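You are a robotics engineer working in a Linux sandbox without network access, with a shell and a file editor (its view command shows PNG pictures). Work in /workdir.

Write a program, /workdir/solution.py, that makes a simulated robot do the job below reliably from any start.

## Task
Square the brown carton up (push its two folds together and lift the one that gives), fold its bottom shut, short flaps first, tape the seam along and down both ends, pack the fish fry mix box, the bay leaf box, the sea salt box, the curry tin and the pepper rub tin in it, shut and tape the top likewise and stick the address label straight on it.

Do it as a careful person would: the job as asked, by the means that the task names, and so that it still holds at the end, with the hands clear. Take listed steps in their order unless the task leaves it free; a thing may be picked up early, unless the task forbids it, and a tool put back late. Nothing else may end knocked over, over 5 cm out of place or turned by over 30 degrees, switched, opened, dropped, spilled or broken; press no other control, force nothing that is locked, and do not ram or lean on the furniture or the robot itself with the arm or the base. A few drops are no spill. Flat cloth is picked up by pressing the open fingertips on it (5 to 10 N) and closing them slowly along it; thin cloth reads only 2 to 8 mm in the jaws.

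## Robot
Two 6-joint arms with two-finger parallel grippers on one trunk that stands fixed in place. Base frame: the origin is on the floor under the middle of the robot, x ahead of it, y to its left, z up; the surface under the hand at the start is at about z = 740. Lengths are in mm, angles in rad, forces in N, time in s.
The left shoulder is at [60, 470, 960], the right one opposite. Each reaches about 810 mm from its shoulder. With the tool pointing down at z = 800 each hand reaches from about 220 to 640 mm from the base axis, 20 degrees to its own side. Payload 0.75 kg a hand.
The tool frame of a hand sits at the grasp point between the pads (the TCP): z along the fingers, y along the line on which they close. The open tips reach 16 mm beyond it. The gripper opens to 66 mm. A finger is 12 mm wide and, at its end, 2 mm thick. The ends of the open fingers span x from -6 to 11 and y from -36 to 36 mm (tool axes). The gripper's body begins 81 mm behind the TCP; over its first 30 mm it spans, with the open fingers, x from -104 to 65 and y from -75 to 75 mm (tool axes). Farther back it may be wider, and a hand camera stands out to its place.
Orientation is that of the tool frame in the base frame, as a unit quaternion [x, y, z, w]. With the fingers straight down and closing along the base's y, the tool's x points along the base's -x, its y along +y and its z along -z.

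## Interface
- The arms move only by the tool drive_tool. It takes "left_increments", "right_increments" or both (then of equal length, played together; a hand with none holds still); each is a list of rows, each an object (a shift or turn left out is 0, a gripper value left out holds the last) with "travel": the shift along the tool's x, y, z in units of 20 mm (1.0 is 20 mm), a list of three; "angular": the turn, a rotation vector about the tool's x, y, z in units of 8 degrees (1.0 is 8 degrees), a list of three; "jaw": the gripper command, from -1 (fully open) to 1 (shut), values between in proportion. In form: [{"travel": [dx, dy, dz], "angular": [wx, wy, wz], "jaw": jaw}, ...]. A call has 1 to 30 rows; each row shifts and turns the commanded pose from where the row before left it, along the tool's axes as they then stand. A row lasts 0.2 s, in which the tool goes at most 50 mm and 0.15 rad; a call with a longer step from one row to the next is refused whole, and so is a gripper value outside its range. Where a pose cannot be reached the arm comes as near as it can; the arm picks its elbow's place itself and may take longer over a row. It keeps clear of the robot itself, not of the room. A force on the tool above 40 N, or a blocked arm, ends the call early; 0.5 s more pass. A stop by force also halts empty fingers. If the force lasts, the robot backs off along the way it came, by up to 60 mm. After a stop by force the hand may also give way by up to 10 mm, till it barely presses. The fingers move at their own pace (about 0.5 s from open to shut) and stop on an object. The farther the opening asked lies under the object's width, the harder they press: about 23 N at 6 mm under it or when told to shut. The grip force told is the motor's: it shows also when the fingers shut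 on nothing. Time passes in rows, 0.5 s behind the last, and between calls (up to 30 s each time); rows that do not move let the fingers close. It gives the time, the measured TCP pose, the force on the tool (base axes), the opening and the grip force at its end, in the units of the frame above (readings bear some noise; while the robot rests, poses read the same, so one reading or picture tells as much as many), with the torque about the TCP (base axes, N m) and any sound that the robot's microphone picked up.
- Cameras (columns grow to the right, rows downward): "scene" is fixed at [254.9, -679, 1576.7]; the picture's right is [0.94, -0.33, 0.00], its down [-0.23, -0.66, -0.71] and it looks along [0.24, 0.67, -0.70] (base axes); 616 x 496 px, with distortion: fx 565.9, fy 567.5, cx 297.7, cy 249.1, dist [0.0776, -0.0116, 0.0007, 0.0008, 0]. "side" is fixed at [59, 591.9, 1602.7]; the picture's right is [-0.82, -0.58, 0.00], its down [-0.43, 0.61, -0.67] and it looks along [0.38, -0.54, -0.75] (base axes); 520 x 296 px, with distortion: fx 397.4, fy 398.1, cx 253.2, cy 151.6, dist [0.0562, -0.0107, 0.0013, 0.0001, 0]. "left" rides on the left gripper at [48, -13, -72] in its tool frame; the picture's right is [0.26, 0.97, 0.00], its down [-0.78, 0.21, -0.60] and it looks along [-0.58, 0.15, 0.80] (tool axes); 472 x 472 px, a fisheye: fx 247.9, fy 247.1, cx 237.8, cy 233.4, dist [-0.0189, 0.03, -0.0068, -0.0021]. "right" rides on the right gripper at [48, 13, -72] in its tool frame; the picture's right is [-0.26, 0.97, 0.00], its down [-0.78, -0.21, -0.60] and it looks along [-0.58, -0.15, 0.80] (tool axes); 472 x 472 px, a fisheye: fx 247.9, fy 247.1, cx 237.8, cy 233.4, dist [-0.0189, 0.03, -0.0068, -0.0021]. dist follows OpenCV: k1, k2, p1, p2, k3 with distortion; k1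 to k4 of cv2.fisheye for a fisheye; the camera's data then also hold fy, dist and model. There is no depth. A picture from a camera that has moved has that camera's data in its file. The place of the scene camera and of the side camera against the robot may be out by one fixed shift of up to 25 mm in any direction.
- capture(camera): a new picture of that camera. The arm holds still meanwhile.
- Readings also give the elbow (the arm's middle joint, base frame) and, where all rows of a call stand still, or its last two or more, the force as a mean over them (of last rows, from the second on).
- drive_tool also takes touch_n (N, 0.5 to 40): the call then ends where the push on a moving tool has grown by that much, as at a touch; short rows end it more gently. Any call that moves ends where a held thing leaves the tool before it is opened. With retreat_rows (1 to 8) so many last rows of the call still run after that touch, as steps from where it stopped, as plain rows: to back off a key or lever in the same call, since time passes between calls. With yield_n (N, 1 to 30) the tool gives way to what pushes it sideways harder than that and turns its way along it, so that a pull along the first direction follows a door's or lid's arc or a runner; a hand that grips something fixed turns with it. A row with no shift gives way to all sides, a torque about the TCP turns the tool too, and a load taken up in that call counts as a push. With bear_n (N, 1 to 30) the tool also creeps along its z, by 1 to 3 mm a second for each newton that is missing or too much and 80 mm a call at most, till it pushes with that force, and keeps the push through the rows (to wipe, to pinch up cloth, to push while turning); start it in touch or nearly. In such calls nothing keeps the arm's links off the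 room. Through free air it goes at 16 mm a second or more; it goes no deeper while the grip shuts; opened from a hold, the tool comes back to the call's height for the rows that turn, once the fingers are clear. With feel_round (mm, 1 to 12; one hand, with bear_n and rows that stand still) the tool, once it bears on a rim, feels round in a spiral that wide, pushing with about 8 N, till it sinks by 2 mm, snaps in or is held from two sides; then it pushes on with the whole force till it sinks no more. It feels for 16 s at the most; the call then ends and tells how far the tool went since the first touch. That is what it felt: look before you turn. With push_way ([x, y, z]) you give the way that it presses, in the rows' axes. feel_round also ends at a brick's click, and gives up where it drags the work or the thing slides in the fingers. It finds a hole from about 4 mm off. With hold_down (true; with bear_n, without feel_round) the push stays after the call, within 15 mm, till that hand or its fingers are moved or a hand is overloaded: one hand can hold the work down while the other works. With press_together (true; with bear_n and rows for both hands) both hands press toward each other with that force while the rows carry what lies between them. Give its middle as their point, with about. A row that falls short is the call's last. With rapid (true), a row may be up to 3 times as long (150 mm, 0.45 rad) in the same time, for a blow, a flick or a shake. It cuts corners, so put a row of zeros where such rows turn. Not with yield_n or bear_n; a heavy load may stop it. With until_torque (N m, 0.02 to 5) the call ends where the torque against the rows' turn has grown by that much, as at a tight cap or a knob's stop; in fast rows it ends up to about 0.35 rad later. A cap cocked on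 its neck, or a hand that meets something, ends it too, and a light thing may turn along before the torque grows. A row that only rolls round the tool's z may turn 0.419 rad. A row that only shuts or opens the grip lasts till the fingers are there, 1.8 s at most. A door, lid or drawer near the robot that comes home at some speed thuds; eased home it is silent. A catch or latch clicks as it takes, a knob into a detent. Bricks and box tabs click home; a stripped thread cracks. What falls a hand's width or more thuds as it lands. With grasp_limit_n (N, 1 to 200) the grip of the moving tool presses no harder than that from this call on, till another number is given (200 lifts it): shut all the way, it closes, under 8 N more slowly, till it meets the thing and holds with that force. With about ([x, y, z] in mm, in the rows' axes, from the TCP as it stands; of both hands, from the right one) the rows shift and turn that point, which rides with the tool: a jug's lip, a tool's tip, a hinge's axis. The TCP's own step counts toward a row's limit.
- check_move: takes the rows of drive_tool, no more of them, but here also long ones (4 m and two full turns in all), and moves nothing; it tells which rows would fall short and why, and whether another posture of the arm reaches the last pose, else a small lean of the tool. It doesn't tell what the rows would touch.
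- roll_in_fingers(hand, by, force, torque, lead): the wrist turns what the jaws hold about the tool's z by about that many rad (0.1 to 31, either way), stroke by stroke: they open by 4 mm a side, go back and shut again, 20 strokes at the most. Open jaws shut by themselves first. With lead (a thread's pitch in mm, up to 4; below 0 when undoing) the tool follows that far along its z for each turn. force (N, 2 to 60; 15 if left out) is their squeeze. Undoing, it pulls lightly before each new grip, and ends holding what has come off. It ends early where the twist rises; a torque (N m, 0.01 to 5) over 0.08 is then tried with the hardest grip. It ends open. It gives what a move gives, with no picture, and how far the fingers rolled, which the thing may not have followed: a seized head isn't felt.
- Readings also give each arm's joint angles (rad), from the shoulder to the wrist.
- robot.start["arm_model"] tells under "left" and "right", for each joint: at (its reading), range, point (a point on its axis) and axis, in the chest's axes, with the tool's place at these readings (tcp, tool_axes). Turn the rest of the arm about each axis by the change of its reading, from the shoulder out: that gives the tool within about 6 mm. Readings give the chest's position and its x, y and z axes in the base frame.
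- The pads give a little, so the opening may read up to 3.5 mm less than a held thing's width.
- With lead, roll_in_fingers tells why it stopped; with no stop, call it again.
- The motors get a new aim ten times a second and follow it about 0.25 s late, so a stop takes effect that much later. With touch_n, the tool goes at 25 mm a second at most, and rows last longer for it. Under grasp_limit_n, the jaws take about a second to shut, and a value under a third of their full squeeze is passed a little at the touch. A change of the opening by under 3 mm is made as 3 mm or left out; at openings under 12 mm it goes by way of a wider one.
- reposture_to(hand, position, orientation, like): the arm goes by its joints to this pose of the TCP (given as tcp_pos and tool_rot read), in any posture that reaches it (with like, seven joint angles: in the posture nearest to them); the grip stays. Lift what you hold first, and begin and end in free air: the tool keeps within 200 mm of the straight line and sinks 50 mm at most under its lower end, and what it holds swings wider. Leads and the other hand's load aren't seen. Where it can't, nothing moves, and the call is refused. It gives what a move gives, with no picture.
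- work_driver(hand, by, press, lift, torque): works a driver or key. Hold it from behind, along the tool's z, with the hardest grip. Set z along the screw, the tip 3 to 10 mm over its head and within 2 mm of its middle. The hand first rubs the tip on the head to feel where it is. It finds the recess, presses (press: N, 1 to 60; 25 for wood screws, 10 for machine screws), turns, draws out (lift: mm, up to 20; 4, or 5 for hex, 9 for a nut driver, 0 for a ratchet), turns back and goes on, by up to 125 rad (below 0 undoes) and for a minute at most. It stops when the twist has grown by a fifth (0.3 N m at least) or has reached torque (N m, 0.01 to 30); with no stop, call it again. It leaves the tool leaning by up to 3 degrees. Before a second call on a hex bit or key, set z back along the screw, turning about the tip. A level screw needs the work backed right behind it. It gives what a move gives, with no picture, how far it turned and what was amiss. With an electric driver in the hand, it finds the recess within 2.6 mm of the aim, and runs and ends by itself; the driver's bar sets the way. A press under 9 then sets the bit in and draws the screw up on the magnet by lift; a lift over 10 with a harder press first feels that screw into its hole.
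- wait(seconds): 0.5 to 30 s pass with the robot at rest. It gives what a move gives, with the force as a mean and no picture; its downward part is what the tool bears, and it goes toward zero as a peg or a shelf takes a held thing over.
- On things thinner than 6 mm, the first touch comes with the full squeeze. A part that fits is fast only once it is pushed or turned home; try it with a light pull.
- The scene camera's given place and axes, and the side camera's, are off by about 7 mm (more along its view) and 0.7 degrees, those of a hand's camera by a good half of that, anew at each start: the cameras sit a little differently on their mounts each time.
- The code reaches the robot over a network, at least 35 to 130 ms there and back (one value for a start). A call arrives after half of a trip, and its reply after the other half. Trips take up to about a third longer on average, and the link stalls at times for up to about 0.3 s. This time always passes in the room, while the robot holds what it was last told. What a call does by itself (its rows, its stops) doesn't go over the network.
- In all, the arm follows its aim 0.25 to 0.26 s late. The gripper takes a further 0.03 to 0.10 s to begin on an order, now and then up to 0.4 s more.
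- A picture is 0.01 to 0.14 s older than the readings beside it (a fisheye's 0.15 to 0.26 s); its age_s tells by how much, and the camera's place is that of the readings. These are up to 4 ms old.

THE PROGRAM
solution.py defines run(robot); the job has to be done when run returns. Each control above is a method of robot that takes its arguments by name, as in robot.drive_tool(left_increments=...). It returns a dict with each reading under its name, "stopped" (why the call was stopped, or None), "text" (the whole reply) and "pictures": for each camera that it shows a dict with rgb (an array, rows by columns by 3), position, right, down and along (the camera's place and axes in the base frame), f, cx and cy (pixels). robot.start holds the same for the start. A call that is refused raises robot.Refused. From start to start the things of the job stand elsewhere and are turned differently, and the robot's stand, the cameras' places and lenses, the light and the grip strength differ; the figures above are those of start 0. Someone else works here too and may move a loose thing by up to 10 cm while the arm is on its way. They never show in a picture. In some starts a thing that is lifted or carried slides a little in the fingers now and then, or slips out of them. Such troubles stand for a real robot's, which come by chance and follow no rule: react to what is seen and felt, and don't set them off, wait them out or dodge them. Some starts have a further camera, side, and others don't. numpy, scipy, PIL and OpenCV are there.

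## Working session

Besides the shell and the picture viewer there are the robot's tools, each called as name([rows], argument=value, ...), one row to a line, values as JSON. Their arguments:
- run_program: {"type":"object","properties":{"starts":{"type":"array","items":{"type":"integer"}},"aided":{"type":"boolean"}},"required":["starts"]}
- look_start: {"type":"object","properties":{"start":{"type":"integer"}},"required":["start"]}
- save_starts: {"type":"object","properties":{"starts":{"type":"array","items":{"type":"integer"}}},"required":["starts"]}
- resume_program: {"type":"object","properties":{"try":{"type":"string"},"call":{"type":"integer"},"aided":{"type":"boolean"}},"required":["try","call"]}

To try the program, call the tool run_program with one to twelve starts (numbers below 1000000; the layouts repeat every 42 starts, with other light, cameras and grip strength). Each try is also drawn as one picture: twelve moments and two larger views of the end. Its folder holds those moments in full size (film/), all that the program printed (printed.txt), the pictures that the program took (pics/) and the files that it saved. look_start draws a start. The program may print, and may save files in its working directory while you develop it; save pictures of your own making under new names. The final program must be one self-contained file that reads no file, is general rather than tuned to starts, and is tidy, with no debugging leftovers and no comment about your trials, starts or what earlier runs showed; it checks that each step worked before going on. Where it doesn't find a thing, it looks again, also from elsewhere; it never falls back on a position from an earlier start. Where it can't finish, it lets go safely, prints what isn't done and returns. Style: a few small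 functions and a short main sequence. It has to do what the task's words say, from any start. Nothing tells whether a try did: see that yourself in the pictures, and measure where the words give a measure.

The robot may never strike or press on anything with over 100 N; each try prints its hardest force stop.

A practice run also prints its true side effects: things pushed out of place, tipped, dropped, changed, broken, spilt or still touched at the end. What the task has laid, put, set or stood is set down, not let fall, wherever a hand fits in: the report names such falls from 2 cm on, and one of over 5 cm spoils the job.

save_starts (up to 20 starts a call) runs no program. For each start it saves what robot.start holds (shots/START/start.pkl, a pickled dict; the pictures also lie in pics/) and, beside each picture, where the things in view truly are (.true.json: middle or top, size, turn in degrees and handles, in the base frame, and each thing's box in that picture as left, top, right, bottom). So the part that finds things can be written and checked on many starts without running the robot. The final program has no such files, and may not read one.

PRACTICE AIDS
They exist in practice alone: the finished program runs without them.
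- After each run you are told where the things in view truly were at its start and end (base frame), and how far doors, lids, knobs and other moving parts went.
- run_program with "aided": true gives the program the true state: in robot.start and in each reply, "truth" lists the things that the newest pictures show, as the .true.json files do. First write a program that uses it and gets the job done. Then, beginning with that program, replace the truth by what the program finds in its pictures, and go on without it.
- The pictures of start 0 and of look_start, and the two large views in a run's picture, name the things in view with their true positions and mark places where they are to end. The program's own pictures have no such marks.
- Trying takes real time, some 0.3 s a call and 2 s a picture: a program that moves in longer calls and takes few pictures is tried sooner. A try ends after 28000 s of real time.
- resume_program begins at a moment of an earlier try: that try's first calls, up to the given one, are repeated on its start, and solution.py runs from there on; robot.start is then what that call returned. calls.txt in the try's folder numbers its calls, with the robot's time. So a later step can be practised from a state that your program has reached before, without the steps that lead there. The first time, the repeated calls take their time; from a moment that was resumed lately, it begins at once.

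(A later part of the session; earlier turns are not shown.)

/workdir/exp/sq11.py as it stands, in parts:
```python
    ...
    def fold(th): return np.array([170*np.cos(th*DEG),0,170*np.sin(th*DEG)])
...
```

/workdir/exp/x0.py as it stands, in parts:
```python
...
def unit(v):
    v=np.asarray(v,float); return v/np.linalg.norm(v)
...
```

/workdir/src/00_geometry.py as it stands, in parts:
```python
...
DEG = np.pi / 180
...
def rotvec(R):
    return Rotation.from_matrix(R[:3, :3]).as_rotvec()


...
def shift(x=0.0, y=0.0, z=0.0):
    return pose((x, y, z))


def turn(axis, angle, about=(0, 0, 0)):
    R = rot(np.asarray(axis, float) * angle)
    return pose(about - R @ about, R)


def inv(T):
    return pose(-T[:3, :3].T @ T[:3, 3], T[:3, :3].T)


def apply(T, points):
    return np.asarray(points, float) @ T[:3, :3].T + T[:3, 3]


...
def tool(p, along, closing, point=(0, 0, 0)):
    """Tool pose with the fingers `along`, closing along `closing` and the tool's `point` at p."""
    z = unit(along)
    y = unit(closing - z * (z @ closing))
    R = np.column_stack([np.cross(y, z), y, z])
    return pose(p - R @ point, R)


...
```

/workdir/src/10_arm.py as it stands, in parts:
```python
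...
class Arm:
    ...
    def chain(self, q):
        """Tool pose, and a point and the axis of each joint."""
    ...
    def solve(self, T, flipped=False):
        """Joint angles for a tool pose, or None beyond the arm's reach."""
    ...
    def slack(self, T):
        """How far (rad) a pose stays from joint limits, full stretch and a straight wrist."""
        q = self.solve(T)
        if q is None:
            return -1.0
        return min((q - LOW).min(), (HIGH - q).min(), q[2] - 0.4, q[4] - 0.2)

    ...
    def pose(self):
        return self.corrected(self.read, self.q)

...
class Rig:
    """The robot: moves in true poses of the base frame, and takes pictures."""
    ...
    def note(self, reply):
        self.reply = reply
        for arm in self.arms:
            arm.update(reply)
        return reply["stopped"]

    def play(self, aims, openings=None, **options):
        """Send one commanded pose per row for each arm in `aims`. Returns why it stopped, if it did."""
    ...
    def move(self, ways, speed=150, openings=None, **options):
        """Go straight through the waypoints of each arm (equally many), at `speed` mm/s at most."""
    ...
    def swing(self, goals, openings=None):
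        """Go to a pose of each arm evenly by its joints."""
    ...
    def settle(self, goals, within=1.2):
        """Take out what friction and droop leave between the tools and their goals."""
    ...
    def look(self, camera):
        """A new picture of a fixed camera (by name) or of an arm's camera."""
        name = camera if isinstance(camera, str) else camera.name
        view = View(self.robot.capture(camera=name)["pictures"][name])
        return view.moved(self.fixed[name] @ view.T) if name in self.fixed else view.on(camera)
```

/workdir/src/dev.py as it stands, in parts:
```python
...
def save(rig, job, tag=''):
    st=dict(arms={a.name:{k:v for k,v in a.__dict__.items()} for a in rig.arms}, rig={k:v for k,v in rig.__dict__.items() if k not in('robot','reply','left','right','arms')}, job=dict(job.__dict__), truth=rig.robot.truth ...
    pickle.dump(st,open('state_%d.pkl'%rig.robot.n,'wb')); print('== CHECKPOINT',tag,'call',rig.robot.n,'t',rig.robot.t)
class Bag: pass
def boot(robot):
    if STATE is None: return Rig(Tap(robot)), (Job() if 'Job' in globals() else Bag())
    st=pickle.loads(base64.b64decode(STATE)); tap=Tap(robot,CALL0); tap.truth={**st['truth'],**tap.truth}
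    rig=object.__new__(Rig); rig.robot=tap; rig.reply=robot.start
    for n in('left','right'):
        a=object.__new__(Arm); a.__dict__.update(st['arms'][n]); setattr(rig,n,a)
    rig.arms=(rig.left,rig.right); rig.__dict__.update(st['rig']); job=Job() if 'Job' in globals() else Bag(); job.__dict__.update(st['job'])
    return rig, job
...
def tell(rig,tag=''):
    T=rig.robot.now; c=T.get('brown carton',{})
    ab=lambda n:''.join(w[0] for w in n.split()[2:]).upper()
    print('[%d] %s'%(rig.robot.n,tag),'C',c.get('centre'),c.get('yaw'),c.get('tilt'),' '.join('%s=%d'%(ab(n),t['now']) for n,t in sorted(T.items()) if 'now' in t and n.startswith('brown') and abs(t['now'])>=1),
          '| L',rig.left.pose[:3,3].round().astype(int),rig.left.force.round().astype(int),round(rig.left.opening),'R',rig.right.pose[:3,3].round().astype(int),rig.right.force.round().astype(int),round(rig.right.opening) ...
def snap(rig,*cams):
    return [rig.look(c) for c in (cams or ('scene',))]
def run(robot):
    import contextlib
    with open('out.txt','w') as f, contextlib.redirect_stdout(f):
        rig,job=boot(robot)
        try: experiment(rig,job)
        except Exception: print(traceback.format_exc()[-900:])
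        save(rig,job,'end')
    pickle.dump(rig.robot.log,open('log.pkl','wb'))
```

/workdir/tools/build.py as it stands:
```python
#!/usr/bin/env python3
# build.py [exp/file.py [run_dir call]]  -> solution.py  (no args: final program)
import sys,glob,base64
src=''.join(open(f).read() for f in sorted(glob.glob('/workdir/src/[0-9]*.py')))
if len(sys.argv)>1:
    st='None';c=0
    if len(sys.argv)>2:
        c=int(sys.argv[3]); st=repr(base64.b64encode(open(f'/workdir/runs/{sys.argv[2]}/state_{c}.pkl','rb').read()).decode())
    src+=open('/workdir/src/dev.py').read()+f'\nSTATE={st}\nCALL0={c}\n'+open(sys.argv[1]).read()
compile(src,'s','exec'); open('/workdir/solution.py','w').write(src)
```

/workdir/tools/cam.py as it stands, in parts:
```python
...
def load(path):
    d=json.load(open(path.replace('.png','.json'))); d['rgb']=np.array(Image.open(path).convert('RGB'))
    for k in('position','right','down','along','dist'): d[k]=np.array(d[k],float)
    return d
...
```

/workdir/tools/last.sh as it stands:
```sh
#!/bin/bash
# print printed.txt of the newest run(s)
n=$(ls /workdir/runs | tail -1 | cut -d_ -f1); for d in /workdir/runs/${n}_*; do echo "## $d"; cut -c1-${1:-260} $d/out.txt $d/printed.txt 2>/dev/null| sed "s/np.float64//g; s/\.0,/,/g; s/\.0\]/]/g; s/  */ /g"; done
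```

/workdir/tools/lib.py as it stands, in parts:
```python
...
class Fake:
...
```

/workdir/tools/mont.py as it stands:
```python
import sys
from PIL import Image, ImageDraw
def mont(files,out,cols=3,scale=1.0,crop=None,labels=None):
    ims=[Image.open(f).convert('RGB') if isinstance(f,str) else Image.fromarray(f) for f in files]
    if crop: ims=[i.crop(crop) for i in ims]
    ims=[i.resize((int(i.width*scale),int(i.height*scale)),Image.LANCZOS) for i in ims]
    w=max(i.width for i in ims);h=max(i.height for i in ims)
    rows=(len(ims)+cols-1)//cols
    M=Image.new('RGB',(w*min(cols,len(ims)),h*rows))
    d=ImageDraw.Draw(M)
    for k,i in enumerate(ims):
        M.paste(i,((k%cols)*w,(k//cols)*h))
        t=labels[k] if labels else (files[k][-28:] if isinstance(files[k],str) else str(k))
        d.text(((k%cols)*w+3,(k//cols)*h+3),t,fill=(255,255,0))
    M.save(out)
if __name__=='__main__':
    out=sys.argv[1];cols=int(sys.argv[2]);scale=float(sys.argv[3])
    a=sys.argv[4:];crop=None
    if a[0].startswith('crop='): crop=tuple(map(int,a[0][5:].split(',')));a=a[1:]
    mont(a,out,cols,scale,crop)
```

```bash
cd /workdir; cat > tools/clear.py <<'E'
# offline clearance model (exec after lib.py)
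def box_pts(lo,hi,step=7):
    g=[np.linspace(a,b,max(2,int(np.ceil((b-a)/step))+1)) for a,b in zip(lo,hi)]
    P=np.stack(np.meshgrid(*g,indexing='ij'),-1).reshape(-1,3)
    return P[((P==np.array(lo))|(P==np.array(hi))).any(1)]
BODY=[((-30,-76,-106),(25,76,-77)),((35,-25,-111),(65,25,-62)),((-104,-28,-132),(-58,28,-90)),((-60,-35,-135),(35,35,-100)),((-28,-28,-215),(28,28,-135))]
_body=np.vstack([box_pts(a,b,9) for a,b in BODY])
def finger_pts(opening,zmax=16):
    P=[]
    for z in np.arange(zmax,-78,-4.):
        x0,x1=np.interp(-z,[-16,60,78],[-3,-28,-28]),np.interp(-z,[-16,60,78],[11,33,25])
        t=np.interp(-z,[-16,6,40],[2.5,7,26])
        for x in np.linspace(x0,x1,5):
            for s in(1,-1): P+=[(x,s*opening/2,z),(x,s*(opening/2+t),z)]
    return np.array(P)
def hand_pts(opening,zmax=16): return np.vstack([finger_pts(opening,zmax),_body])
def sd_box(P,T,lo,hi):
    Q=apply(inv(T),P); d=np.maximum(np.array(lo)-Q,Q-np.array(hi))
    return np.linalg.norm(np.maximum(d,0),axis=1)+np.minimum(d.max(1),0)
def carton_boxes(C,short=(0,0),long=(0,0),below=85):
    """C: body centre, x seam, z up. angles in deg for (+,-) sides"""
    B={'w+x':(C,(120,-85,-50-below),(124,85,46.5)),'w-x':(C,(-124,-85,-50-below),(-120,85,46.5)),'w+y':(C,(-120,85,-50-below),(120,89,50.5)),'w-y':(C,(-120,-89,-50-below),(120,-85,50.5))}
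    for s,a,b,n in zip((1,-1),short,long,'+-'):
        B['s'+n]=(C@shift(s*122,0,46.5)@turn(Y,-s*a*DEG),(-2,-82,0),(2,82,85))
        B['l'+n]=(C@shift(0,s*87,50.5)@turn(X,s*b*DEG),(-118,-2,0),(118,2,85))
    return B
def clear(T,boxes,opening=66,zmax=16):
    P=apply(T,hand_pts(opening,zmax)); return {k:sd_box(P,*b).min() for k,b in boxes.items()}
def hands_clear(A,B,oa=66,ob=66):
    P=apply(A,hand_pts(oa)); Q=apply(B,hand_pts(ob))
    from scipy.spatial import cKDTree
    return cKDTree(P).query(Q)[0].min()
rig0=Rig(Fake(27)); AL,AR=rig0.arms
E
cat > exp/sq12.py <<'E'
TIP=(-3,0,16)
def diagonal(th): return np.hypot(240+170*np.cos(th),170*np.sin(th))
def fold_hands(D,th,leans,press,b=0):
    """D: frame at diagonal's middle, x from left to right fold."""
    return [D@tool(np.array([-s*(diagonal(th)/2+1.5-press),b,0]),(s*np.sin(l),0,-np.cos(l)),s*Y,TIP) for s,l in zip((1,-1),leans)]
def experiment(rig,job):
    L,R=rig.arms; F=job.flat
    def tip(a): return apply(a.pose,TIP)
    def show(t=''):
        d=np.linalg.norm(tip(L)-tip(R))-3
        tell(rig,t+' th=%.1f'%(np.arccos(np.clip((d*d-240**2-170**2)/2/240/170,-1,1))/DEG))
    show()
    pl,pr=apply(inv(F),tip(L)),apply(inv(F),tip(R)); mid=(pl+pr)/2
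    psi=np.arctan2(pr[2]-pl[2],pr[0]-pl[0])
    ll=np.arccos(-L.pose[2,2])-psi; lr=np.arccos(-R.pose[2,2])+psi
    print(pl,pr,psi/DEG,ll/DEG,lr/DEG)
    def go(states):
        ways={L:[],R:[]}
        for z,ps,th,l1,l2,roll in states:
            D=F@shift(mid[0],mid[1],z)@turn(X,-roll*DEG)@turn(Y,-ps*DEG)
            for a,T in zip(rig.arms,fold_hands(D,th*DEG,(l1*DEG,l2*DEG),3)): ways[a].append(T)
        print('  slack',[round(min(a.slack(T) for T in ways[a]),2) for a in rig.arms])
        rig.move(ways,speed=100); show(str(states[-1]))
    go([(mid[2]+15,psi/DEG-2,56,10,45,0),(120,12,58,25,45,0)])
    go([(150,5,66,40,45,0),(180,0,80,50,48,0)])
    go([(205,0,95,60,50,0),(225,0,108,66,52,0)]); snap(rig,'scene','side')
    for r in (30,60,90): go([(228,0,109,66,52,r-15),(228,0,110,66,52,r)])
    snap(rig,'scene','side')
    go([(160,0,111,66,52,90)]); go([(138,0,113,66,52,90)])
    for th in (104,96,90,84): go([(138,0,th,66,52,90)])
    go([(138,0,65,66,52,90)]); snap(rig,'scene','side',L,R)
E
python3 tools/build.py exp/sq12.py 021_start27 80
```

```text
(no output)
```

resume_program(try="021_start27", call=80, aided=true)

```text
start 27: the program ran to its end; ended at 119 s after 21 calls; force stops 3, the hardest at 42 N; side effects: parcel is still touched; parcel left is still touched; parcel back top is still touched; parcel right top is still touched; picture: runs/028_start27/film.png
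truly, at the start (base frame, mm): brown carton middle [395.0, -45.0, 742.0], turned -90.0 degrees; fish fry mix box middle [375.0, 275.0, 772.0], turned 135.0 degrees; brown carton inside top [350.0, -45.0, 828.0], turned -90.0 degrees; bay leaf box middle [482.0, 306.0, 767.0], turned 135.0 degrees; sea salt box middle [483.0, 446.0, 769.0], turned 135.0 degrees; curry tin middle [412.0, 383.0, 772.0], turned 132.0 degrees; pepper rub tin middle [554.0, 368.0, 772.0], turned 132.0 degrees; address label middle [639.0, -430.0, 815.0], turned -90.0 degrees; brown carton front bottom flap middle [301.0, -45.0, 742.0], turned to 0.0 degrees (shut 90.0, open 0.0); brown carton left bottom flap middle [305.0, -10.0, 749.0], turned to 0.0 degrees (shut 90.0, open 0.0); brown carton left wall middle [395.0, -10.0, 749.0], turned to 2.0 degrees (shut 90.0, open 0.0); brown carton back bottom flap middle [301.0, -215.0, 752.0], turned to 0.0 degrees (shut 90.0, open 0.0); brown carton back wall middle [395.0, -215.0, 752.0], turned to 178.0 degrees (shut 90.0, open 0.0); seasoning board middle [445.0, 339.0, 746.0], turned 132.0 degrees; brown carton left top flap middle [485.0, -10.0, 749.0], turned to 0.0 degrees (shut 90.0, open 0.0); brown carton front top flap middle [489.0, -45.0, 742.0], turned to 0.0 degrees (shut 90.0, open 0.0)
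truly, at the end (base frame, mm): brown carton middle [365.0, -24.0, 809.0], turned -91.0 degrees; fish fry mix box middle [375.0, 275.0, 772.0], turned 135.0 degrees; bay leaf box middle [482.0, 306.0, 767.0], turned 135.0 degrees; sea salt box middle [483.0, 446.0, 769.0], turned 135.0 degrees; curry tin middle [412.0, 383.0, 772.0], turned 132.0 degrees; pepper rub tin middle [554.0, 368.0, 772.0], turned 132.0 degrees; address label middle [639.0, -430.0, 815.0], turned -90.0 degrees; brown carton left wall middle [382.0, 24.0, 902.0], turned to 57.4 degrees (shut 90.0, open 0.0); brown carton left top flap middle [470.0, 30.0, 883.0], turned to 0.0 degrees (shut 90.0, open 0.0); brown carton right top flap middle [466.0, -202.0, 802.0], turned to -3.4 degrees (shut 90.0, open 0.0); brown carton right wall middle [379.0, -206.0, 823.0], turned to 57.4 degrees (shut 90.0, open 0.0); brown carton back top flap middle [488.0, -152.0, 897.0], turned to -1.4 degrees (shut 90.0, open 0.0); brown carton back wall middle [396.0, -157.0, 916.0], turned to 122.6 degrees (shut 90.0, open 0.0); brown carton front top flap middle [457.0, -19.0, 790.0], turned to 1.1 degrees (shut 90.0, open 0.0); brown carton left bottom flap middle [294.0, 19.0, 921.0], turned to 0.0 degrees (shut 90.0, open 0.0); brown carton right bottom flap middle [291.0, -211.0, 842.0], turned to -0.0 degrees (shut 90.0, open 0.0)
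truly, parts that move: brown carton front bottom flap turns from 90 (shut) to 0 (open) degrees: 0 at the start, 0 to 0 on the way, 0 at the end; brown carton left bottom flap turns from 90 (shut) to 0 (open) degrees: 0 at the start, 0 to 0 on the way, 0 at the end; brown carton left wall turns from 90 (shut) to 0 (open) degrees: 2 at the start, 2 to 110 on the way, 57.4 at the end; brown carton back bottom flap turns from 90 (shut) to 0 (open) degrees: 0 at the start, 0 to 0 on the way, 0 at the end; brown carton back wall turns from 90 (shut) to 0 (open) degrees: 178 at the start, 70 to 178 on the way, 122.6 at the end; brown carton left top flap turns from 90 (shut) to 0 (open) degrees: 0 at the start, 0 to 0 on the way, 0 at the end; brown carton front top flap turns from 90 (shut) to 0 (open) degrees: 0 at the start, 0 to 4.3 on the way, 1.1 at the end; brown carton right wall turns from 90 (shut) to 0 (open) degrees: 8.7 at the start, 8.7 to 110 on the way, 57.4 at the end
```

```bash
cd /workdir; tools/last.sh
```

```text
## /workdir/runs/028_start27
[80] th=54.9 C [420, -32, 742] -86.0 0 BW=124 LW=55 RW=55 | L [409 100 759] [ 4 3 10] 66 R [ 436 -258 895] [ 0 -7 1] 66
[-122.1 7.8 4.5] [219.6 3.5 141.7] 21.892430606587983 -2.9469162031107636 45.166309622310685
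 slack [(0.33), (0.82)]
[81] (120, 12, 58, 25, 45, 0) th=53.8 C [430, -21, 788] -81.0 16 BW=128 LW=51 RW=51 | L [407 113 824] [ 7 -4 -5] 66 R [ 445 -268 912] [ 0 -2 3] 66
 slack [(0.46), (0.88)]
[82] (180, 0, 80, 50, 48, 0) th=77.4 C [441, -21, 839] -75.0 34 BW=103 LW=76 RW=76 | L [408 100 915] [ 0 1 -6] 66 R [ 442 -252 931] [ 0 -2 2] 66
 slack [(0.55), (0.95)]
[83] (225, 0, 108, 66, 52, 0) th=105.1 C [454, -36, 869] -69.0 48 BW=75 LW=104 RW=104 | L [414 68 965] [-4 5 0] 66 R [ 436 -220 960] [ 0 -2 -6] 66
 slack [(0.71), (0.66)]
[86] (228, 0, 110, 66, 52, 30) th=109.8 C [440, -45, 860] -71.0 46 BW=70 LW=110 RW=110 | L [412 60 970] [-6 5 1] 66 R [ 438 -214 972] [-8 -4 1] 66
 slack [(0.63), (0.36)]
[87] (228, 0, 110, 66, 52, 60) th=110.4 C [416, -47, 849] -77.0 44 BW=71 LW=108 RW=108 | L [413 60 969] [-8 6 2] 66 R [ 441 -213 969] [-12 -4 0] 66
 slack [(0.53), (0.16)]
[88] (228, 0, 110, 66, 52, 90) th=110.8 C [363, -52, 863] -99.0 42 BW=71 LW=108 RW=108 | L [414 59 967] [-7 5 1] 66 R [ 444 -213 965] [-12 -4 1] 66
 slack [(0.37), (0.2)]
[91] (160, 0, 111, 66, 52, 90) th=98.2 C [374, -42, 836] -102.0 36 BW=84 FTF=4 LW=95 RTF=1 RW=95 | L [433 78 917] [-13 25 18] 63 R [ 456 -228 935] [-15 -14 33] 60
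 slack [(0.31), (0.17)]
 [92] STOPPED stopped in row 2 (right hand): the force on the tool passed its limit at 41
[92] (138, 0, 113, 66, 52, 90) th=94.2 C [377, -40, 834] -102.0 34 BTF=-2 BW=88 FTF=3 LW=91 RTF=1 RW=91 | L [437 83 911] [ 7 -2 -6] 66 R [ 459 -232 937] [ 6 1 -2] 60
 slack [(0.33), (0.18)]
 [93] STOPPED stopped in row 4 (right hand): the force on the tool passed its limit at 42
[93] (138, 0, 104, 66, 52, 90) th=91.0 C [375, -41, 825] -100.0 31 BTF=-2 BW=91 FTF=4 LW=88 RTF=2 RW=88 | L [433 85 900] [-3 5 0] 66 R [ 457 -238 932] [-5 -3 4] 58
 slack [(0.34), (0.18)]
 [94] STOPPED stopped in row 3 (right hand): the force on the tool passed its limit at 40
[94] (138, 0, 96, 66, 52, 90) th=84.8 C [374, -42, 819] -97.0 28 BTF=-2 BW=98 FTF=3 LW=81 RTF=1 RW=81 | L [429 86 889] [-5 2 0] 66 R [ 457 -251 922] [-2 -4 3] 50
 slack [(0.35), (0.17)]
[95] (138, 0, 90, 66, 52, 90) th=81.1 C [371, -42, 814] -94.0 26 BTF=-1 BW=103 FTF=2 LW=76 RTF=-1 RW=76 | L [423 89 883] [3 3 2] 66 R [ 458 -256 911] [ -7 -17 30] 39
 slack [(0.36), (0.16)]
[96] (138, 0, 84, 66, 52, 90) th=75.4 C [369, -40, 812] -93.0 25 BTF=-1 BW=109 FTF=1 LW=70 RTF=-2 RW=70 | L [418 92 879] [ 5 1 -2] 66 R [ 459 -265 905] [ -6 -16 26] 40
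 slack [(0.38), (0.14)]
[97] (138, 0, 65, 66, 52, 90) th=63.6 C [365, -25, 808] -91.0 22 BTF=-1 BW=122 FTF=1 LW=57 RTF=-3 RW=57 | L [414 111 871] [ 7 -1 -6] 66 R [ 455 -271 888] [ 4 -5 8] 44
== CHECKPOINT end call 101 t 118.8
```

```bash
cd /workdir; python3 tools/mont.py v/a.png 2 1.1 $(ls runs/028_start27/pics/*s[ci]*.png | tail -6 | head -4)
```

```text
(no output)
```

View /workdir/v/a.png

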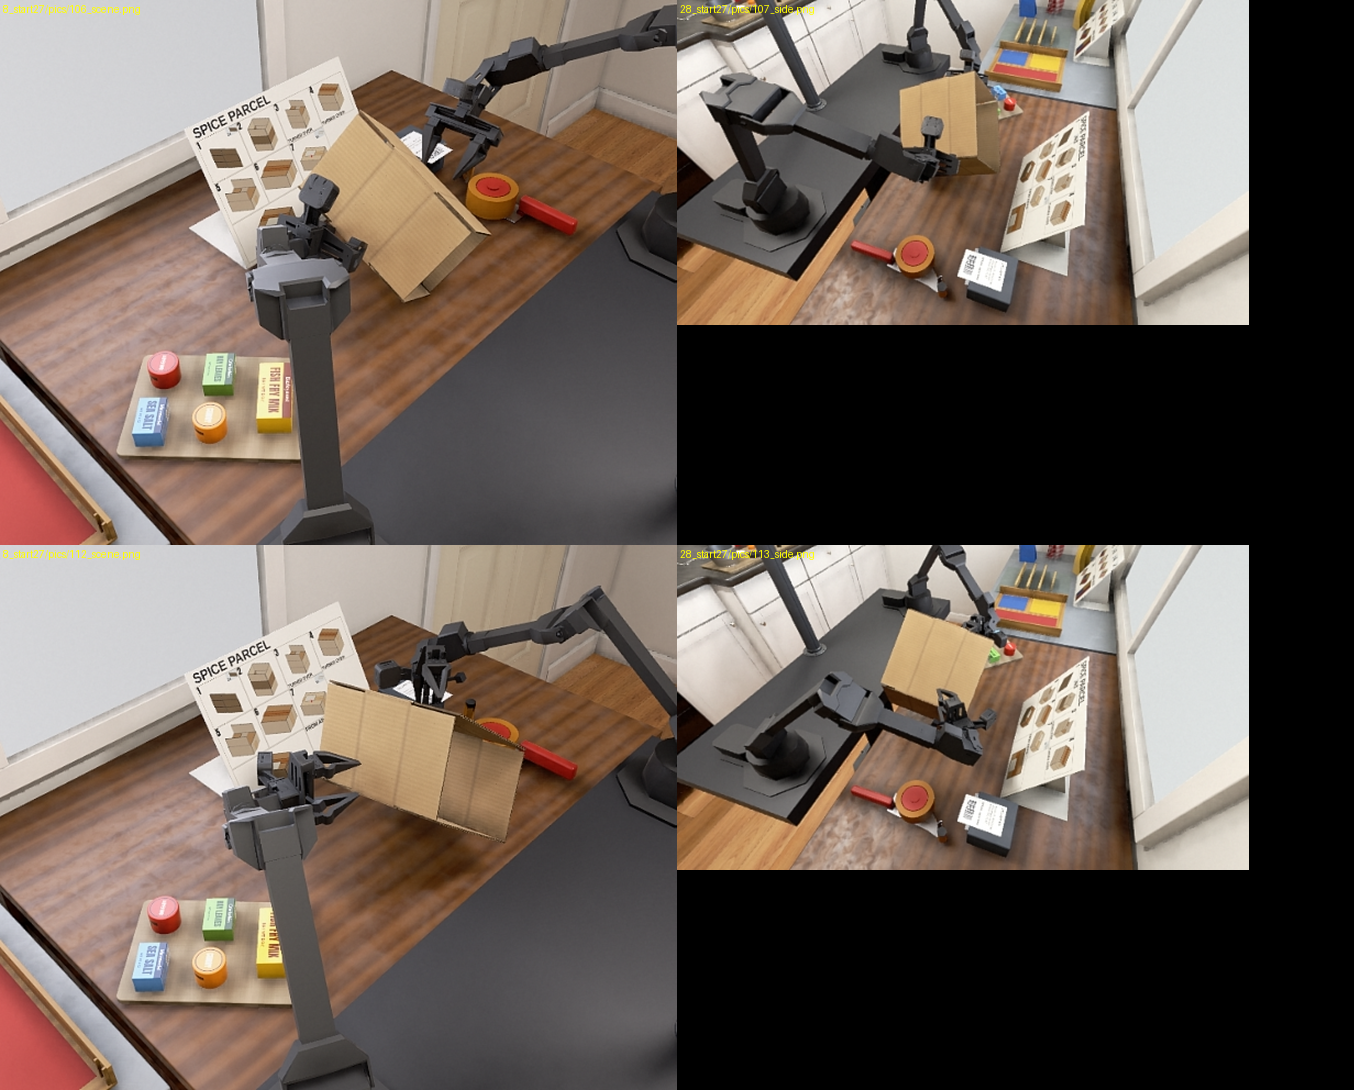

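```bash
cd /workdir
cut -c1-160 runs/020_start27/out.txt | sed "s/  */ /g"
```

```text
 [48] STOPPED stopped in row 8 (left hand): the force on the tool changed by as much as w
touch [-124. 0. 4.8]
 [49] STOPPED stopped in row 8 (right hand): the force on the tool changed by as much as 
touch [295.8 2.8 4.6]
 [-124.2 -0.1 4.8] [295.8 2.8 4.6] [-2. 2. 3.] [-1. 0. 0.] 2.0 0
== CHECKPOINT touched call 50 t 74.8
at 9.5 [-124.2 -0.1 4.7] [295.2 0. 9.7]
 [-124.2 -0.1 4.7] [287.1 -0.7 9.4] [-2. 2. 4.] [ 2. -2. -3.] 2.0 0
 [-124.3 -0.1 4.6] [287. 0.4 9. ] [-5. 7. 4.] [ 1. -4. -2.] 2.0 0
 [-124.4 0.1 4.4] [286.9 0.2 8.9] [-8. 11. 7.] [-1. -5. -2.] 2.0 0
 [-124.1 1.2 4.3] [287.2 0.2 8.7] [-8. 13. 9.] [-1. -8. -2.] 2.0 0
 [-123.4 2.3 4.5] [287.5 0.3 8.8] [-10. 15. 11.] [ -3. -11. -1.] 2.0 0
 [-123.3 3.1 4.1] [287.9 0.9 8.7] [-13. 18. 14.] [ -1. -12. -4.] 2.0 0
 [-123. 4.5 4. ] [288.1 2.3 9.2] [-14. 21. 16.] [ -2. -12. -2.] 2.0 0
 [-122.6 6.3 4.1] [288.7 3.2 9.4] [-17. 24. 19.] [ -2. -14. -3.] 2.0 0
 [-122.5 7.4 4.2] [289. 4.4 9.7] [-18. 27. 21.] [ -2. -16. -3.] 2.1 0
 [-122.3 7.6 4.2] [289. 4.2 11.5] [-17. 27. 20.] [ 2. -15. -6.] 2.7 0
 [-122.3 7.6 4.2] [288.7 4.3 16.4] [-16. 26. 20.] [ -0. -16. -5.] 4.4 0
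 [-122.2 7.8 4.2] [288.5 5.2 23.4] [-17. 25. 20.] [ 3. -14. -6.] 6.8 0
 [-122. 7.9 4.2] [287.3 4.2 27.6] [-16. 26. 20.] [ -0. -15. -5.] 8.7 0
== CHECKPOINT end call 67 t 89.8
```

```bash
cd /workdir; python3 - <<'E'
import pickle,re
Ls=pickle.load(open('/workdir/layouts.pkl','rb'))
print([Ls[k].get('brown carton left wall',{}).get('now') for k in range(42)])
s=open('src/dev.py').read()
s=s.replace("def boot(robot):","""_note=Rig.note; DATA=[]
def _n(s,rep):
    r=_note(s,rep)
    if not r:
        for a in s.arms: DATA.append((s.robot.n,a.name,a.aim,a.read,a.q,a.force,rep[a.name+'_torque']))
    return r
Rig.note=_n
def boot(robot):""").replace("pickle.dump(rig.robot.log,open('log.pkl','wb'))","pickle.dump(rig.robot.log,open('log.pkl','wb')); pickle.dump(DATA,open('data.pkl','wb'))")
open('src/dev.py','w').write(s)
E
cat > exp/sq13.py <<'E'
TIP=(-3,0,16)
def fold_hand(F,s,a,z,lean):
    return F@tool(np.array([a,0,z]),(s*np.sin(lean*DEG),0,-np.cos(lean*DEG)),s*Y,TIP)
def experiment(rig,job):
    L,R=rig.arms; F=job.flat
    def tip(a): return apply(inv(F)@a.pose,TIP)
    def show(t=''):
        d=np.linalg.norm(tip(L)-tip(R))-3; T=rig.robot.now; c=T.get('brown carton',{})
        print(rig.robot.n,t,tip(L),tip(R),L.force.round(),R.force.round(),'D %.1f th %.1f'%(d,np.arccos(np.clip((d*d-240**2-170**2)/2/240/170,-1,1))/DEG),T.get('brown carton left wall',{}).get('now'),c.get('centre'),c.get('yaw'),c.get('tilt'))
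    def step(l,r,n=2):
        rig.play({a:[pose(F[:3,:3]@np.array(d,float))@a.aim]*n for a,d in((L,l),(R,r))}); show()
    rig.swing({L:fold_hand(F,1,-128,100,19),R:fold_hand(F,-1,298,100,24)},openings={L:4,R:4})
    rig.move({L:fold_hand(F,1,-126,20,19),R:fold_hand(F,-1,298,20,24)})
    for a,T in((L,fold_hand(F,1,-126,-15,19)),(R,fold_hand(F,-1,298,-15,24))):
        rig.move({a:T},speed=20,touch_n=8); show('touch')
    step((0,0,-4),(0,0,0))
    g={R:fold_hand(F,-1,295,9.5,24)}
    rig.move(g,speed=40); rig.settle(g,0.6); show('at')
    step((3,0,0),(-12,0,-1))
    for k in range(4): step((3,0,0),(-6,0,0))
    for k in range(3): step((0,0,0),(0,0,9))
    def folds(th,tilt,ae,hover):
        E=np.array([ae,4+hover])
        return E+241.5*np.array([-np.cos(tilt*DEG),np.sin(tilt*DEG)]), E+171.5*np.array([np.cos((th-tilt)*DEG),np.sin((th-tilt)*DEG)])
    def go(states):
        ways={L:[],R:[]}
        for th,tilt,ae,hover,lean,press in states:
            l,r=folds(th,tilt,ae,hover); u=unit(r-l)*press; l=l+u; r=r-u
            ways[L].append(fold_hand(F,1,*l,lean)); ways[R].append(fold_hand(F,-1,*r,24))
        rig.move(ways,speed=80); show(str(states[-1][:4]))
    go([(15,0,120,-3,19,15)]); go([(25,0,120,-3,19,11)]); go([(40,0,120,-2,22,7)]); save(rig,job,'40')
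    go([(50,3,130,4,35,5)]); go([(60,6,190,6,40,4)]); go([(75,9,240,6,45,3)])
    go([(90,12,250,6,50,3),(105,14,250,6,57,2)]); go([(113,15,250,6,62,2)]); snap(rig,'scene')
    go([(103,9,250,4,58,1)]); go([(95,5,250,2,54,0)]); go([(90,4,250,0,50,0)]); go([(86,3,250,0,47,0)])
    rig.move({L:pose(F[:3,:3]@[-15,0,5])@L.goal,R:pose(F[:3,:3]@[15,0,10])@R.goal}); show('free')
    rig.move({L:pose(F[:3,:3]@[-25,0,60])@L.goal,R:pose(F[:3,:3]@[30,0,10])@R.goal}); show('free')
    rig.note(rig.robot.wait(seconds=5)); show(); snap(rig,'scene')
E
python3 tools/build.py exp/sq13.py 006_start27 39
```

```text
[2.0, 2.0, 2.0, 2.0, 2.0, 2.0, 2.0, 2.0, 2.0, 2.0, 2.0, 2.0, 2.0, 2.0, 2.0, 2.0, 2.0, 2.0, 2.0, 2.0, 2.0, 2.0, 2.0, 2.0, 2.0, 2.0, 2.0, 2.0, 2.0, 2.0, 2.0, 2.0, 2.0, 2.0, 2.0, 2.0, 2.0, 2.0, 2.0, 2.0, 2.0, 2.0]
```

resume_program(try="006_start27", call=39, aided=true)

```text
start 27: the program ran to its end; ended at 98 s after 34 calls; force stops 0; side effects: none; picture: runs/029_start27/film.png
truly, at the start (base frame, mm): brown carton middle [395.0, -45.0, 742.0], turned -90.0 degrees; fish fry mix box middle [375.0, 275.0, 772.0], turned 135.0 degrees; brown carton inside top [350.0, -45.0, 828.0], turned -90.0 degrees; bay leaf box middle [482.0, 306.0, 767.0], turned 135.0 degrees; sea salt box middle [483.0, 446.0, 769.0], turned 135.0 degrees; curry tin middle [412.0, 383.0, 772.0], turned 132.0 degrees; pepper rub tin middle [554.0, 368.0, 772.0], turned 132.0 degrees; address label middle [639.0, -430.0, 815.0], turned -90.0 degrees; brown carton front bottom flap middle [301.0, -45.0, 742.0], turned to 0.0 degrees (shut 90.0, open 0.0); brown carton left bottom flap middle [305.0, -10.0, 749.0], turned to 0.0 degrees (shut 90.0, open 0.0);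 brown carton left wall middle [395.0, -10.0, 749.0], turned to 2.0 degrees (shut 90.0, open 0.0); brown carton back bottom flap middle [301.0, -215.0, 752.0], turned to 0.0 degrees (shut 90.0, open 0.0); brown carton back wall middle [395.0, -215.0, 752.0], turned to 178.0 degrees (shut 90.0, open 0.0); seasoning board middle [445.0, 339.0, 746.0], turned 132.0 degrees; brown carton left top flap middle [485.0, -10.0, 749.0], turned to 0.0 degrees (shut 90.0, open 0.0); brown carton front top flap middle [489.0, -45.0, 742.0], turned to 0.0 degrees (shut 90.0, open 0.0)
truly, at the end (base frame, mm): brown carton middle [389.0, -53.0, 742.0], turned -88.0 degrees; fish fry mix box middle [375.0, 275.0, 772.0], turned 135.0 degrees; brown carton inside top [344.0, -54.0, 828.0], turned -88.0 degrees; bay leaf box middle [482.0, 306.0, 767.0], turned 135.0 degrees; sea salt box middle [483.0, 446.0, 769.0], turned 135.0 degrees; curry tin middle [412.0, 383.0, 772.0], turned 132.0 degrees; pepper rub tin middle [554.0, 368.0, 772.0], turned 132.0 degrees; address label middle [639.0, -430.0, 815.0], turned -90.0 degrees; brown carton left wall middle [388.0, -18.0, 749.0], turned to 2.0 degrees (shut 90.0, open 0.0); brown carton left top flap middle [478.0, -15.0, 749.0], turned to 0.0 degrees (shut 90.0, open 0.0); brown carton left bottom flap middle [298.0, -20.0, 749.0], turned to 0.0 degrees (shut 90.0, open 0.0); brown carton front top flap middle [483.0, -50.0, 742.0], turned to 0.0 degrees (shut 90.0, open 0.0); brown carton front bottom flap middle [295.0, -56.0, 742.0], turned to 0.0 degrees (shut 90.0, open 0.0); red tape gun middle [409.0, -451.0, 769.0], turned 0.0 degrees; brown carton back wall middle [394.0, -223.0, 752.0], turned to 178.0 degrees (shut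 90.0, open 0.0); brown carton right wall middle [395.0, -258.0, 745.0], turned to 2.0 degrees (shut 90.0, open 0.0)
truly, parts that move: brown carton front bottom flap turns from 90 (shut) to 0 (open) degrees: 0 at the start, 0 to 0 on the way, 0 at the end; brown carton left bottom flap turns from 90 (shut) to 0 (open) degrees: 0 at the start, 0 to 0 on the way, 0 at the end; brown carton left wall turns from 90 (shut) to 0 (open) degrees: 2 at the start, 2 to 2 on the way, 2 at the end; brown carton back bottom flap turns from 90 (shut) to 0 (open) degrees: 0 at the start, 0 to 0 on the way, 0 at the end; brown carton back wall turns from 90 (shut) to 0 (open) degrees: 178 at the start, 178 to 178 on the way, 178 at the end; brown carton left top flap turns from 90 (shut) to 0 (open) degrees: 0 at the start, 0 to 0 on the way, 0 at the end; brown carton front top flap turns from 90 (shut) to 0 (open) degrees: 0 at the start, 0 to 0 on the way, 0 at the end; brown carton back top flap turns from 90 (shut) to 0 (open) degrees: 0 at the start, 0 to 0 on the way, 0 at the end
```

```bash
cd /workdir; tools/last.sh
```

```text
## /workdir/runs/029_start27
 [42] STOPPED stopped in row 8 (left hand): the force on the tool changed by as much as w
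42 touch [-127.5 6.6 4.7] [292.3 4.3 25.6] [-0. 0. 2.] [-0. 1. 1.] D 417.3 th 0.0 2.0 [395, -45, 742] -90.0 0
 [43] STOPPED stopped in row 7 (right hand): the force on the tool changed by as much as 
43 touch [-127.5 6.6 4.7] [291. 2. 6.3] [-0. 2. 1.] [-2. 1. -3.] D 415.5 th 0.0 2.0 [395, -45, 742] -90.0 0
44 [-127. 7.6 4.9] [291. 2.2 6.4] [-1. 1. 2.] [-1. 1. -3.] D 415.0 th 0.0 2.0 [395, -45, 742] -90.0 0
48 at [-126.9 7.7 4.7] [295.2 0.2 9.8] [-2. 2. 3.] [ 6. 2. -4.] D 419.2 th 0.0 2.0 [395, -45, 742] -90.0 0
49 [-126.7 8. 4.8] [287.6 -1.1 9.7] [-6. 8. 3.] [ 3. -0. -3.] D 411.4 th 0.0 2.0 [395, -43, 742] -90.0 0
50 [-125.9 8.9 4.8] [285.2 -1.1 9.4] [-6. 7. 4.] [-1. -4. -1.] D 408.2 th 10.9 2.0 [395, -40, 742] -90.0 0
51 [-125.5 9.9 4.8] [284.7 0.3 9.3] [-7. 10. 6.] [-2. -6. -1.] D 407.4 th 13.2 2.0 [396, -40, 742] -90.0 0
52 [-125.4 11. 4.5] [285.4 1.4 9. ] [-10. 16. 9.] [ -4. -10. -0.] D 407.9 th 11.7 2.0 [396, -40, 742] -91.0 0
53 [-125.3 13.2 4.4] [285.2 3.6 9.2] [-10. 16. 10.] [ -5. -13. 1.] D 407.6 th 12.5 2.0 [398, -40, 742] -91.0 0
54 [-125.3 13.4 4.4] [285.4 1.3 11.9] [-9. 17. 11.] [ -1. -13. -7.] D 407.9 th 11.8 2.0 [397, -40, 742] -91.0 0
55 [-116.1 9.3 4.8] [265.6 -4.8 24. ] [-5. 6. 5.] [-2. 0. -5.] D 379.4 th 45.3 2.0 [396, -50, 742] -90.0 0
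56 [-115.9 9.3 4.8] [265.5 -4.9 32.9] [-4. 6. 4.] [-2. -0. -4.] D 379.7 th 45.1 2.0 [396, -50, 742] -90.0 0
57 (15, 0, 120, -3) [-109.6 1.4 4.9] [272.6 -3.3 39.5] [-5. 5. 2.] [-2. 1. -5.] D 380.8 th 44.2 2.0 [392, -57, 742] -89.0 0
58 (25, 0, 120, -3) [-108.9 0.9 5. ] [269.5 -0.9 66.7] [ 1. -2. 1.] [-2. -1. -5.] D 380.4 th 44.5 2.0 [392, -57, 742] -89.0 0
59 (40, 0, 120, -2) [-108.8 0.6 5.6] [250.6 -1.1 104. ] [ 7. -8. -0.] [-1. -1. -5.] D 369.6 th 52.1 2.0 [391, -58, 742] -89.0 0
== CHECKPOINT 40 call 59 t 79.4
60 (50, 3, 130, 4) [-105.7 -2.8 14.8] [247.7 -0.7 126.6] [ 6. -6. -5.] [-0. -0. -5.] D 367.7 th 53.4 2.0 [391, -58, 742] -89.0 0
61 (60, 6, 190, 6) [-50.1 0.4 39. ] [286.8 3.3 146.6] [-5. 6. 4.] [ 8. 4. -2.] D 350.7 th 63.5 2.0 [391, -58, 742] -89.0 0
62 (75, 9, 240, 6) [ 0.7 0.4 50.1] [308.7 -2.5 161.5] [-6. 7. 4.] [-1. 1. -5.] D 324.6 th 76.6 2.0 [391, -58, 742] -89.0 0
63 (105, 14, 250, 6) [19.9 0.4 75. ] [251.9 -0.6 180.9] [ 2. -2. 3.] [-6. -2. -1.] D 252.1 th 106.3 2.0 [391, -58, 742] -89.0 0
64 (113, 15, 250, 6) [20.8 1.1 79.2] [230.5 -0.7 180.2] [ 1. -1. 2.] [-6. -3. -1.] D 229.8 th 114.4 2.0 [391, -58, 742] -89.0 0
66 (103, 9, 250, 4) [12. -1.6 49.2] [238. 2.6 180.2] [-7. 7. 4.] [ 3. 2. -0.] D 258.3 th 104.0 2.0 [391, -58, 742] -89.0 0
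67 (95, 5, 250, 2) [ 6.8 3.4 29.7] [250.2 3.2 176.1] [-6. 6. 4.] [ 7. 3. -1.] D 281.1 th 95.2 2.0 [391, -58, 742] -89.0 0
68 (90, 4, 250, 0) [ 6.2 2.5 22.8] [262.4 2.5 173.2] [-5. 7. 3.] [ 8. 3. -0.] D 294.1 th 90.0 2.0 [391, -58, 742] -89.0 0
69 (86, 3, 250, 0) [ 7.7 2.8 21.9] [270.8 2.1 172.6] [-5. 7. 6.] [ 7. 4. -1.] D 300.2 th 87.5 2.0 [391, -58, 742] -89.0 0
70 free [ 0.3 -1.1 21.7] [285.9 0.4 180.8] [ 5. -8. -1.] [ 4. 2. -3.] D 323.9 th 76.9 2.0 [389, -54, 742] -88.0 0
71 free [-30.1 -2.1 72.2] [317.6 -2.3 189.9] [ 6. -7. -6.] [ 0. 1. -4.] D 364.1 th 55.6 2.0 [389, -53, 742] -88.0 0
72 [-31.3 -2.5 72.3] [318.3 -1.6 190.8] [ 6. -5. -4.] [ 1. 2. -4.] D 366.1 th 54.4 2.0 [389, -53, 742] -88.0 0
== CHECKPOINT end call 73 t 97.9
```

```bash
cd /workdir; cat > /tmp/k.py <<'E'
exec(open('/workdir/tools/lib.py').read())
rig=Rig(Fake(27)); D=pickle.load(open(sys.argv[1]+'/data.pkl','rb'))
for arm in rig.arms:
    A=[];B=[]
    for n,name,aim,read,q,F,Tq in D:
        if name!=arm.name: continue
        T,points,axes=arm.chain(q); J=np.vstack([np.cross(axes,T[:3,3]-points).T,axes.T])
        dq=np.linalg.solve(J,np.r_[(read-aim)[:3,3],rotvec(read@inv(aim))])
        tau=J[:3].T@F/1000+J[3:].T@np.array(Tq)
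        A.append(dq);B.append(tau)
    A=np.array(A);B=np.array(B)
    for j in range(6):
        k,c=np.polyfit(A[:,j],B[:,j],1); print(arm.name,j,'K %.1f c %.2f res %.2f range dq %.1f..%.1f mrad tau %.2f..%.2f'%(k,c,np.std(B[:,j]-k*A[:,j]-c),A[:,j].min()*1e3,A[:,j].max()*1e3,B[:,j].min(),B[:,j].max()))
E
python3 /tmp/k.py runs/029_start27
```

```text
left 0 K 43.6 c 0.03 res 0.65 range dq -25.1..10.2 mrad tau -2.25..1.26
left 1 K 53.2 c -0.37 res 0.80 range dq -17.6..18.7 mrad tau -2.13..1.85
left 2 K 212.5 c 0.11 res 0.75 range dq -18.4..18.1 mrad tau -3.81..4.53
left 3 K 8.7 c -0.09 res 0.37 range dq -17.3..11.7 mrad tau -0.88..0.62
left 4 K 127.4 c 0.55 res 0.97 range dq -9.7..13.4 mrad tau -1.71..2.93
left 5 K 5.6 c -0.02 res 0.06 range dq -22.4..13.8 mrad tau -0.17..0.15
right 0 K 57.1 c 0.27 res 0.49 range dq -65.5..5.4 mrad tau -4.10..0.62
right 1 K 54.0 c 0.65 res 0.76 range dq -8.6..15.2 mrad tau -1.22..2.87
right 2 K 205.0 c 0.59 res 0.92 range dq -14.1..13.9 mrad tau -2.61..3.28
right 3 K 32.3 c -0.07 res 0.44 range dq -23.0..21.5 mrad tau -1.59..0.64
right 4 K 79.7 c -0.53 res 0.71 range dq -5.2..13.4 mrad tau -1.64..1.38
right 5 K 4.0 c -0.00 res 0.07 range dq -12.7..15.6 mrad tau -0.14..0.13
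```

```bash
cd /workdir; cat > /tmp/k.py <<'E'
exec(open('/workdir/tools/lib.py').read())
rig=Rig(Fake(27)); D=sum([pickle.load(open(d+'/data.pkl','rb')) for d in sys.argv[1:]],[])
for arm in rig.arms:
    R=[]
    for n,name,aim,read,q,F,Tq in D:
        if name!=arm.name: continue
        T,points,axes=arm.chain(q); J=np.vstack([np.cross(axes,T[:3,3]-points).T,axes.T])
        dq=np.linalg.solve(J,np.r_[(read-aim)[:3,3],rotvec(read@inv(aim))])
        J[:3]/=1000; R.append((J,dq,F,np.array(Tq),n))
    for mode in ('full','damp0.02','damp0.05','force'):
        A=[];B=[]
        for J,dq,F,Tq,n in R:
            if mode=='full': M=np.linalg.inv(J.T)
            elif mode.startswith('damp'): M=np.linalg.solve(J@J.T+float(mode[4:])**2*np.eye(6),J)
            else: M=np.linalg.pinv(J[:3].T)
            A.append((M*dq)[:3]);B.append(F)
        A=np.vstack(A);B=np.hstack(B); k=np.linalg.lstsq(A,B,rcond=None)[0]
        print(arm.name,mode,k,np.std(A@k-B))
    for J,dq,F,Tq,n in R[2:16]: print(n,(dq*1e3).round(1),F,Tq)
E
python3 /tmp/k.py runs/029_start27
```

```text
left full [ 92.35 167.49  93.12  30.17 -39.59  -6.01] 1.7259719284793718
left damp0.02 [ 92.66 168.74  95.7   28.16 -39.99  -4.82] 1.731427085158535
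left damp0.05 [ 94.09 174.99 108.86  17.21 -40.98   1.22] 1.7669124616566148
left force [ 55.99 110.21 195.88  27.99 273.43  -0.  ] 1.8452693106208649
44 [ 0.3 -8.6 -0.5 -6.3  4.1  6.7] [-1.3  0.9  2.4] [ 0.09  0.08 -0.05]
45 [ 0.3 -8.4 -0.5 -6.2  3.9  6.5] [-0.7  1.2  2.7] [ 0.1   0.06 -0.01]
46 [ 0.3 -8.4 -0.5 -6.2  3.9  6.5] [-1.5  0.1  3.7] [0.08 0.11 0.02]
47 [ 0.3 -8.  -1.2 -6.4  4.2  6.8] [-1.8  1.2  3.2] [ 0.1   0.08 -0.01]
48 [ 0.5 -7.8 -1.3 -6.9  4.   8.7] [-1.9  1.9  3.2] [0.08 0.02 0.  ]
49 [ -4.5 -12.2   7.6  -2.4   1.2  -2. ] [-6.2  7.9  3.4] [-0.09 -0.1  -0.05]
50 [ -8.1 -14.4  11.8  -4.1  -0.3  -3.3] [-6.2  7.2  4. ] [-0.01 -0.08 -0.08]
51 [-13.5 -15.8  13.8  -4.3   3.9  -5.2] [-7.3 10.4  6.4] [-0.02 -0.05 -0.05]
52 [-18.4 -17.6  18.1  -6.1   3.9  -6.2] [-10.1  15.8   9.4] [ 0.04 -0.03 -0.04]
53 [-24.8 -16.5  14.3 -11.9  12.9  -2.6] [-10.4  16.4  10.4] [ 0.07 -0.04  0.02]
54 [-25.1 -16.1  13.5 -12.1  13.4  -2.7] [-9.3 16.9 10.9] [ 0.11  0.01 -0.04]
55 [ -7.2 -11.9   7.3  -4.8   1.7  -4.4] [-4.6  6.4  4.7] [ 0.09  0.04 -0.13]
56 [ -6.9 -11.6   6.6  -5.1   2.   -3.8] [-4.4  6.   3.7] [ 0.09  0.   -0.17]
57 [ -3.5 -10.7  11.9  -6.9  -6.8   1.8] [-4.9  5.1  1.7] [ 0.03 -0.13 -0.07]
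right full [ 59.74 103.9  108.9  -44.84 -82.97   7.79] 1.613928456467729
right damp0.02 [ 60.24 104.71 110.21 -46.09 -83.57   8.08] 1.6144717962082202
right damp0.05 [ 62.85 108.95 117.   -52.53 -86.62   9.48] 1.6176714214720356
right force [ 52.37 128.16 194.89  84.72  98.58   0.  ] 1.7995834209144361
44 [-0.1  0.  -0.8 -0.7  0.6  0.8] [-0.9  1.2 -2.8] [-0.01 -0.12 -0.01]
45 [ 0.9 12.5 -7.4 -4.5  3.9  2.1] [ 0.9  0.5 -5.2] [-0.07 -0.16  0.02]
46 [  2.   11.3 -12.7 -12.6   5.4  15.5] [ 5.3  0.7 -5.3] [0.02 0.02 0.08]
47 [  1.9  10.8 -14.1  -3.8   6.6  15.6] [ 6.5  2.9 -4.1] [0.01 0.13 0.01]
48 [  0.5   9.8 -12.9  -0.1   6.7  10.4] [ 5.9  2.  -4.4] [ 0.    0.   -0.12]
49 [-10.1   2.2  -3.4  -3.8   5.5  -0.4] [ 2.6 -0.3 -3.1] [0.   0.06 0.17]
50 [-19.9   1.9  -1.3  -7.3   7.1  -1.4] [-0.7 -3.8 -1.2] [-0.01  0.04  0.09]
51 [-34.   -0.5   3.2  -7.2   1.8  -4. ] [-1.7 -6.4 -1. ] [0.01 0.05 0.1 ]
52 [-51.1  -2.1   6.2 -14.3   1.4  -3.6] [ -3.5 -10.   -0.4] [-0.03  0.03  0.05]
53 [-65.5  -4.1   6.6 -22.1  -0.2   0.4] [ -5.3 -13.2   0.8] [-0.09  0.04 -0.01]
54 [-63.8  14.7   3.7 -23.   -3.6  -0.8] [ -1.2 -12.6  -6.6] [-0.23 -0.18 -0.05]
55 [-13.6   9.9   3.3  -2.2   4.3  -5.5] [-1.6  0.1 -5.4] [-0.01 -0.1   0.  ]
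56 [-13.4   9.6   4.3  -1.5   3.4  -4.6] [-1.5 -0.2 -4.5] [-0.02 -0.12 -0.05]
57 [-2.6  9.4  4.1 -3.4  0.6 -1.4] [-2.1  0.9 -5.1] [ 0.01 -0.09  0.02]
```

```bash
cd /workdir; cat > exp/sq14.py <<'E'
TIP=(-3,0,16)
def fold_hand(F,s,a,z,lean,b=0):
    return F@tool(np.array([a,b,z]),(s*np.sin(lean*DEG),0,-np.cos(lean*DEG)),s*Y,TIP)
def experiment(rig,job):
    L,R=rig.arms; F=job.flat; V=[]
    def tip(a): return apply(inv(F)@a.pose,TIP)
    def show(t=''):
        T=rig.robot.now; c=T.get('brown carton',{}); g=lambda n:T.get('brown carton '+n,{}).get('centre',[0,0,0])[2]
        print(rig.robot.n,t,tip(L),tip(R),L.force.round(),R.force.round(),T.get('brown carton left wall',{}).get('now'),c.get('centre'),c.get('tilt'),g('back wall'),g('right wall'))
    def step(l,r,n=2):
        rig.play({a:[pose(F[:3,:3]@np.array(d,float))@a.aim]*n for a,d in((L,l),(R,r))}); show()
    def pic(): V.append([rig.look(a).__dict__ for a in rig.arms])
    rig.swing({L:fold_hand(F,1,-128,100,21),R:fold_hand(F,-1,298,100,24)},openings={L:4,R:4})
    rig.move({L:fold_hand(F,1,-128,20,21),R:fold_hand(F,-1,304,20,24)})
    for a,T in((L,fold_hand(F,1,-128,-15,21)),(R,fold_hand(F,-1,304,-15,24))):
        rig.move({a:T},speed=20,touch_n=8); show('touch')
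    step((0,0,-4),(0,0,-3)); pic()
    g={R:fold_hand(F,-1,296,9.5,24)}
    rig.move(g,speed=40); rig.settle(g,0.6); show('at'); pic()
    step((3,0,0),(-12,0,-1)); pic()
    for k in range(4): step((3,0,0),(-6,0,0))
    pic()
    for k in range(7): step((0,0,0),(0,0,3)); pic()
    pickle.dump((V,F),open('v.pkl','wb'))
E
python3 tools/build.py exp/sq14.py 006_start27 39
```

```text
(no output)
```

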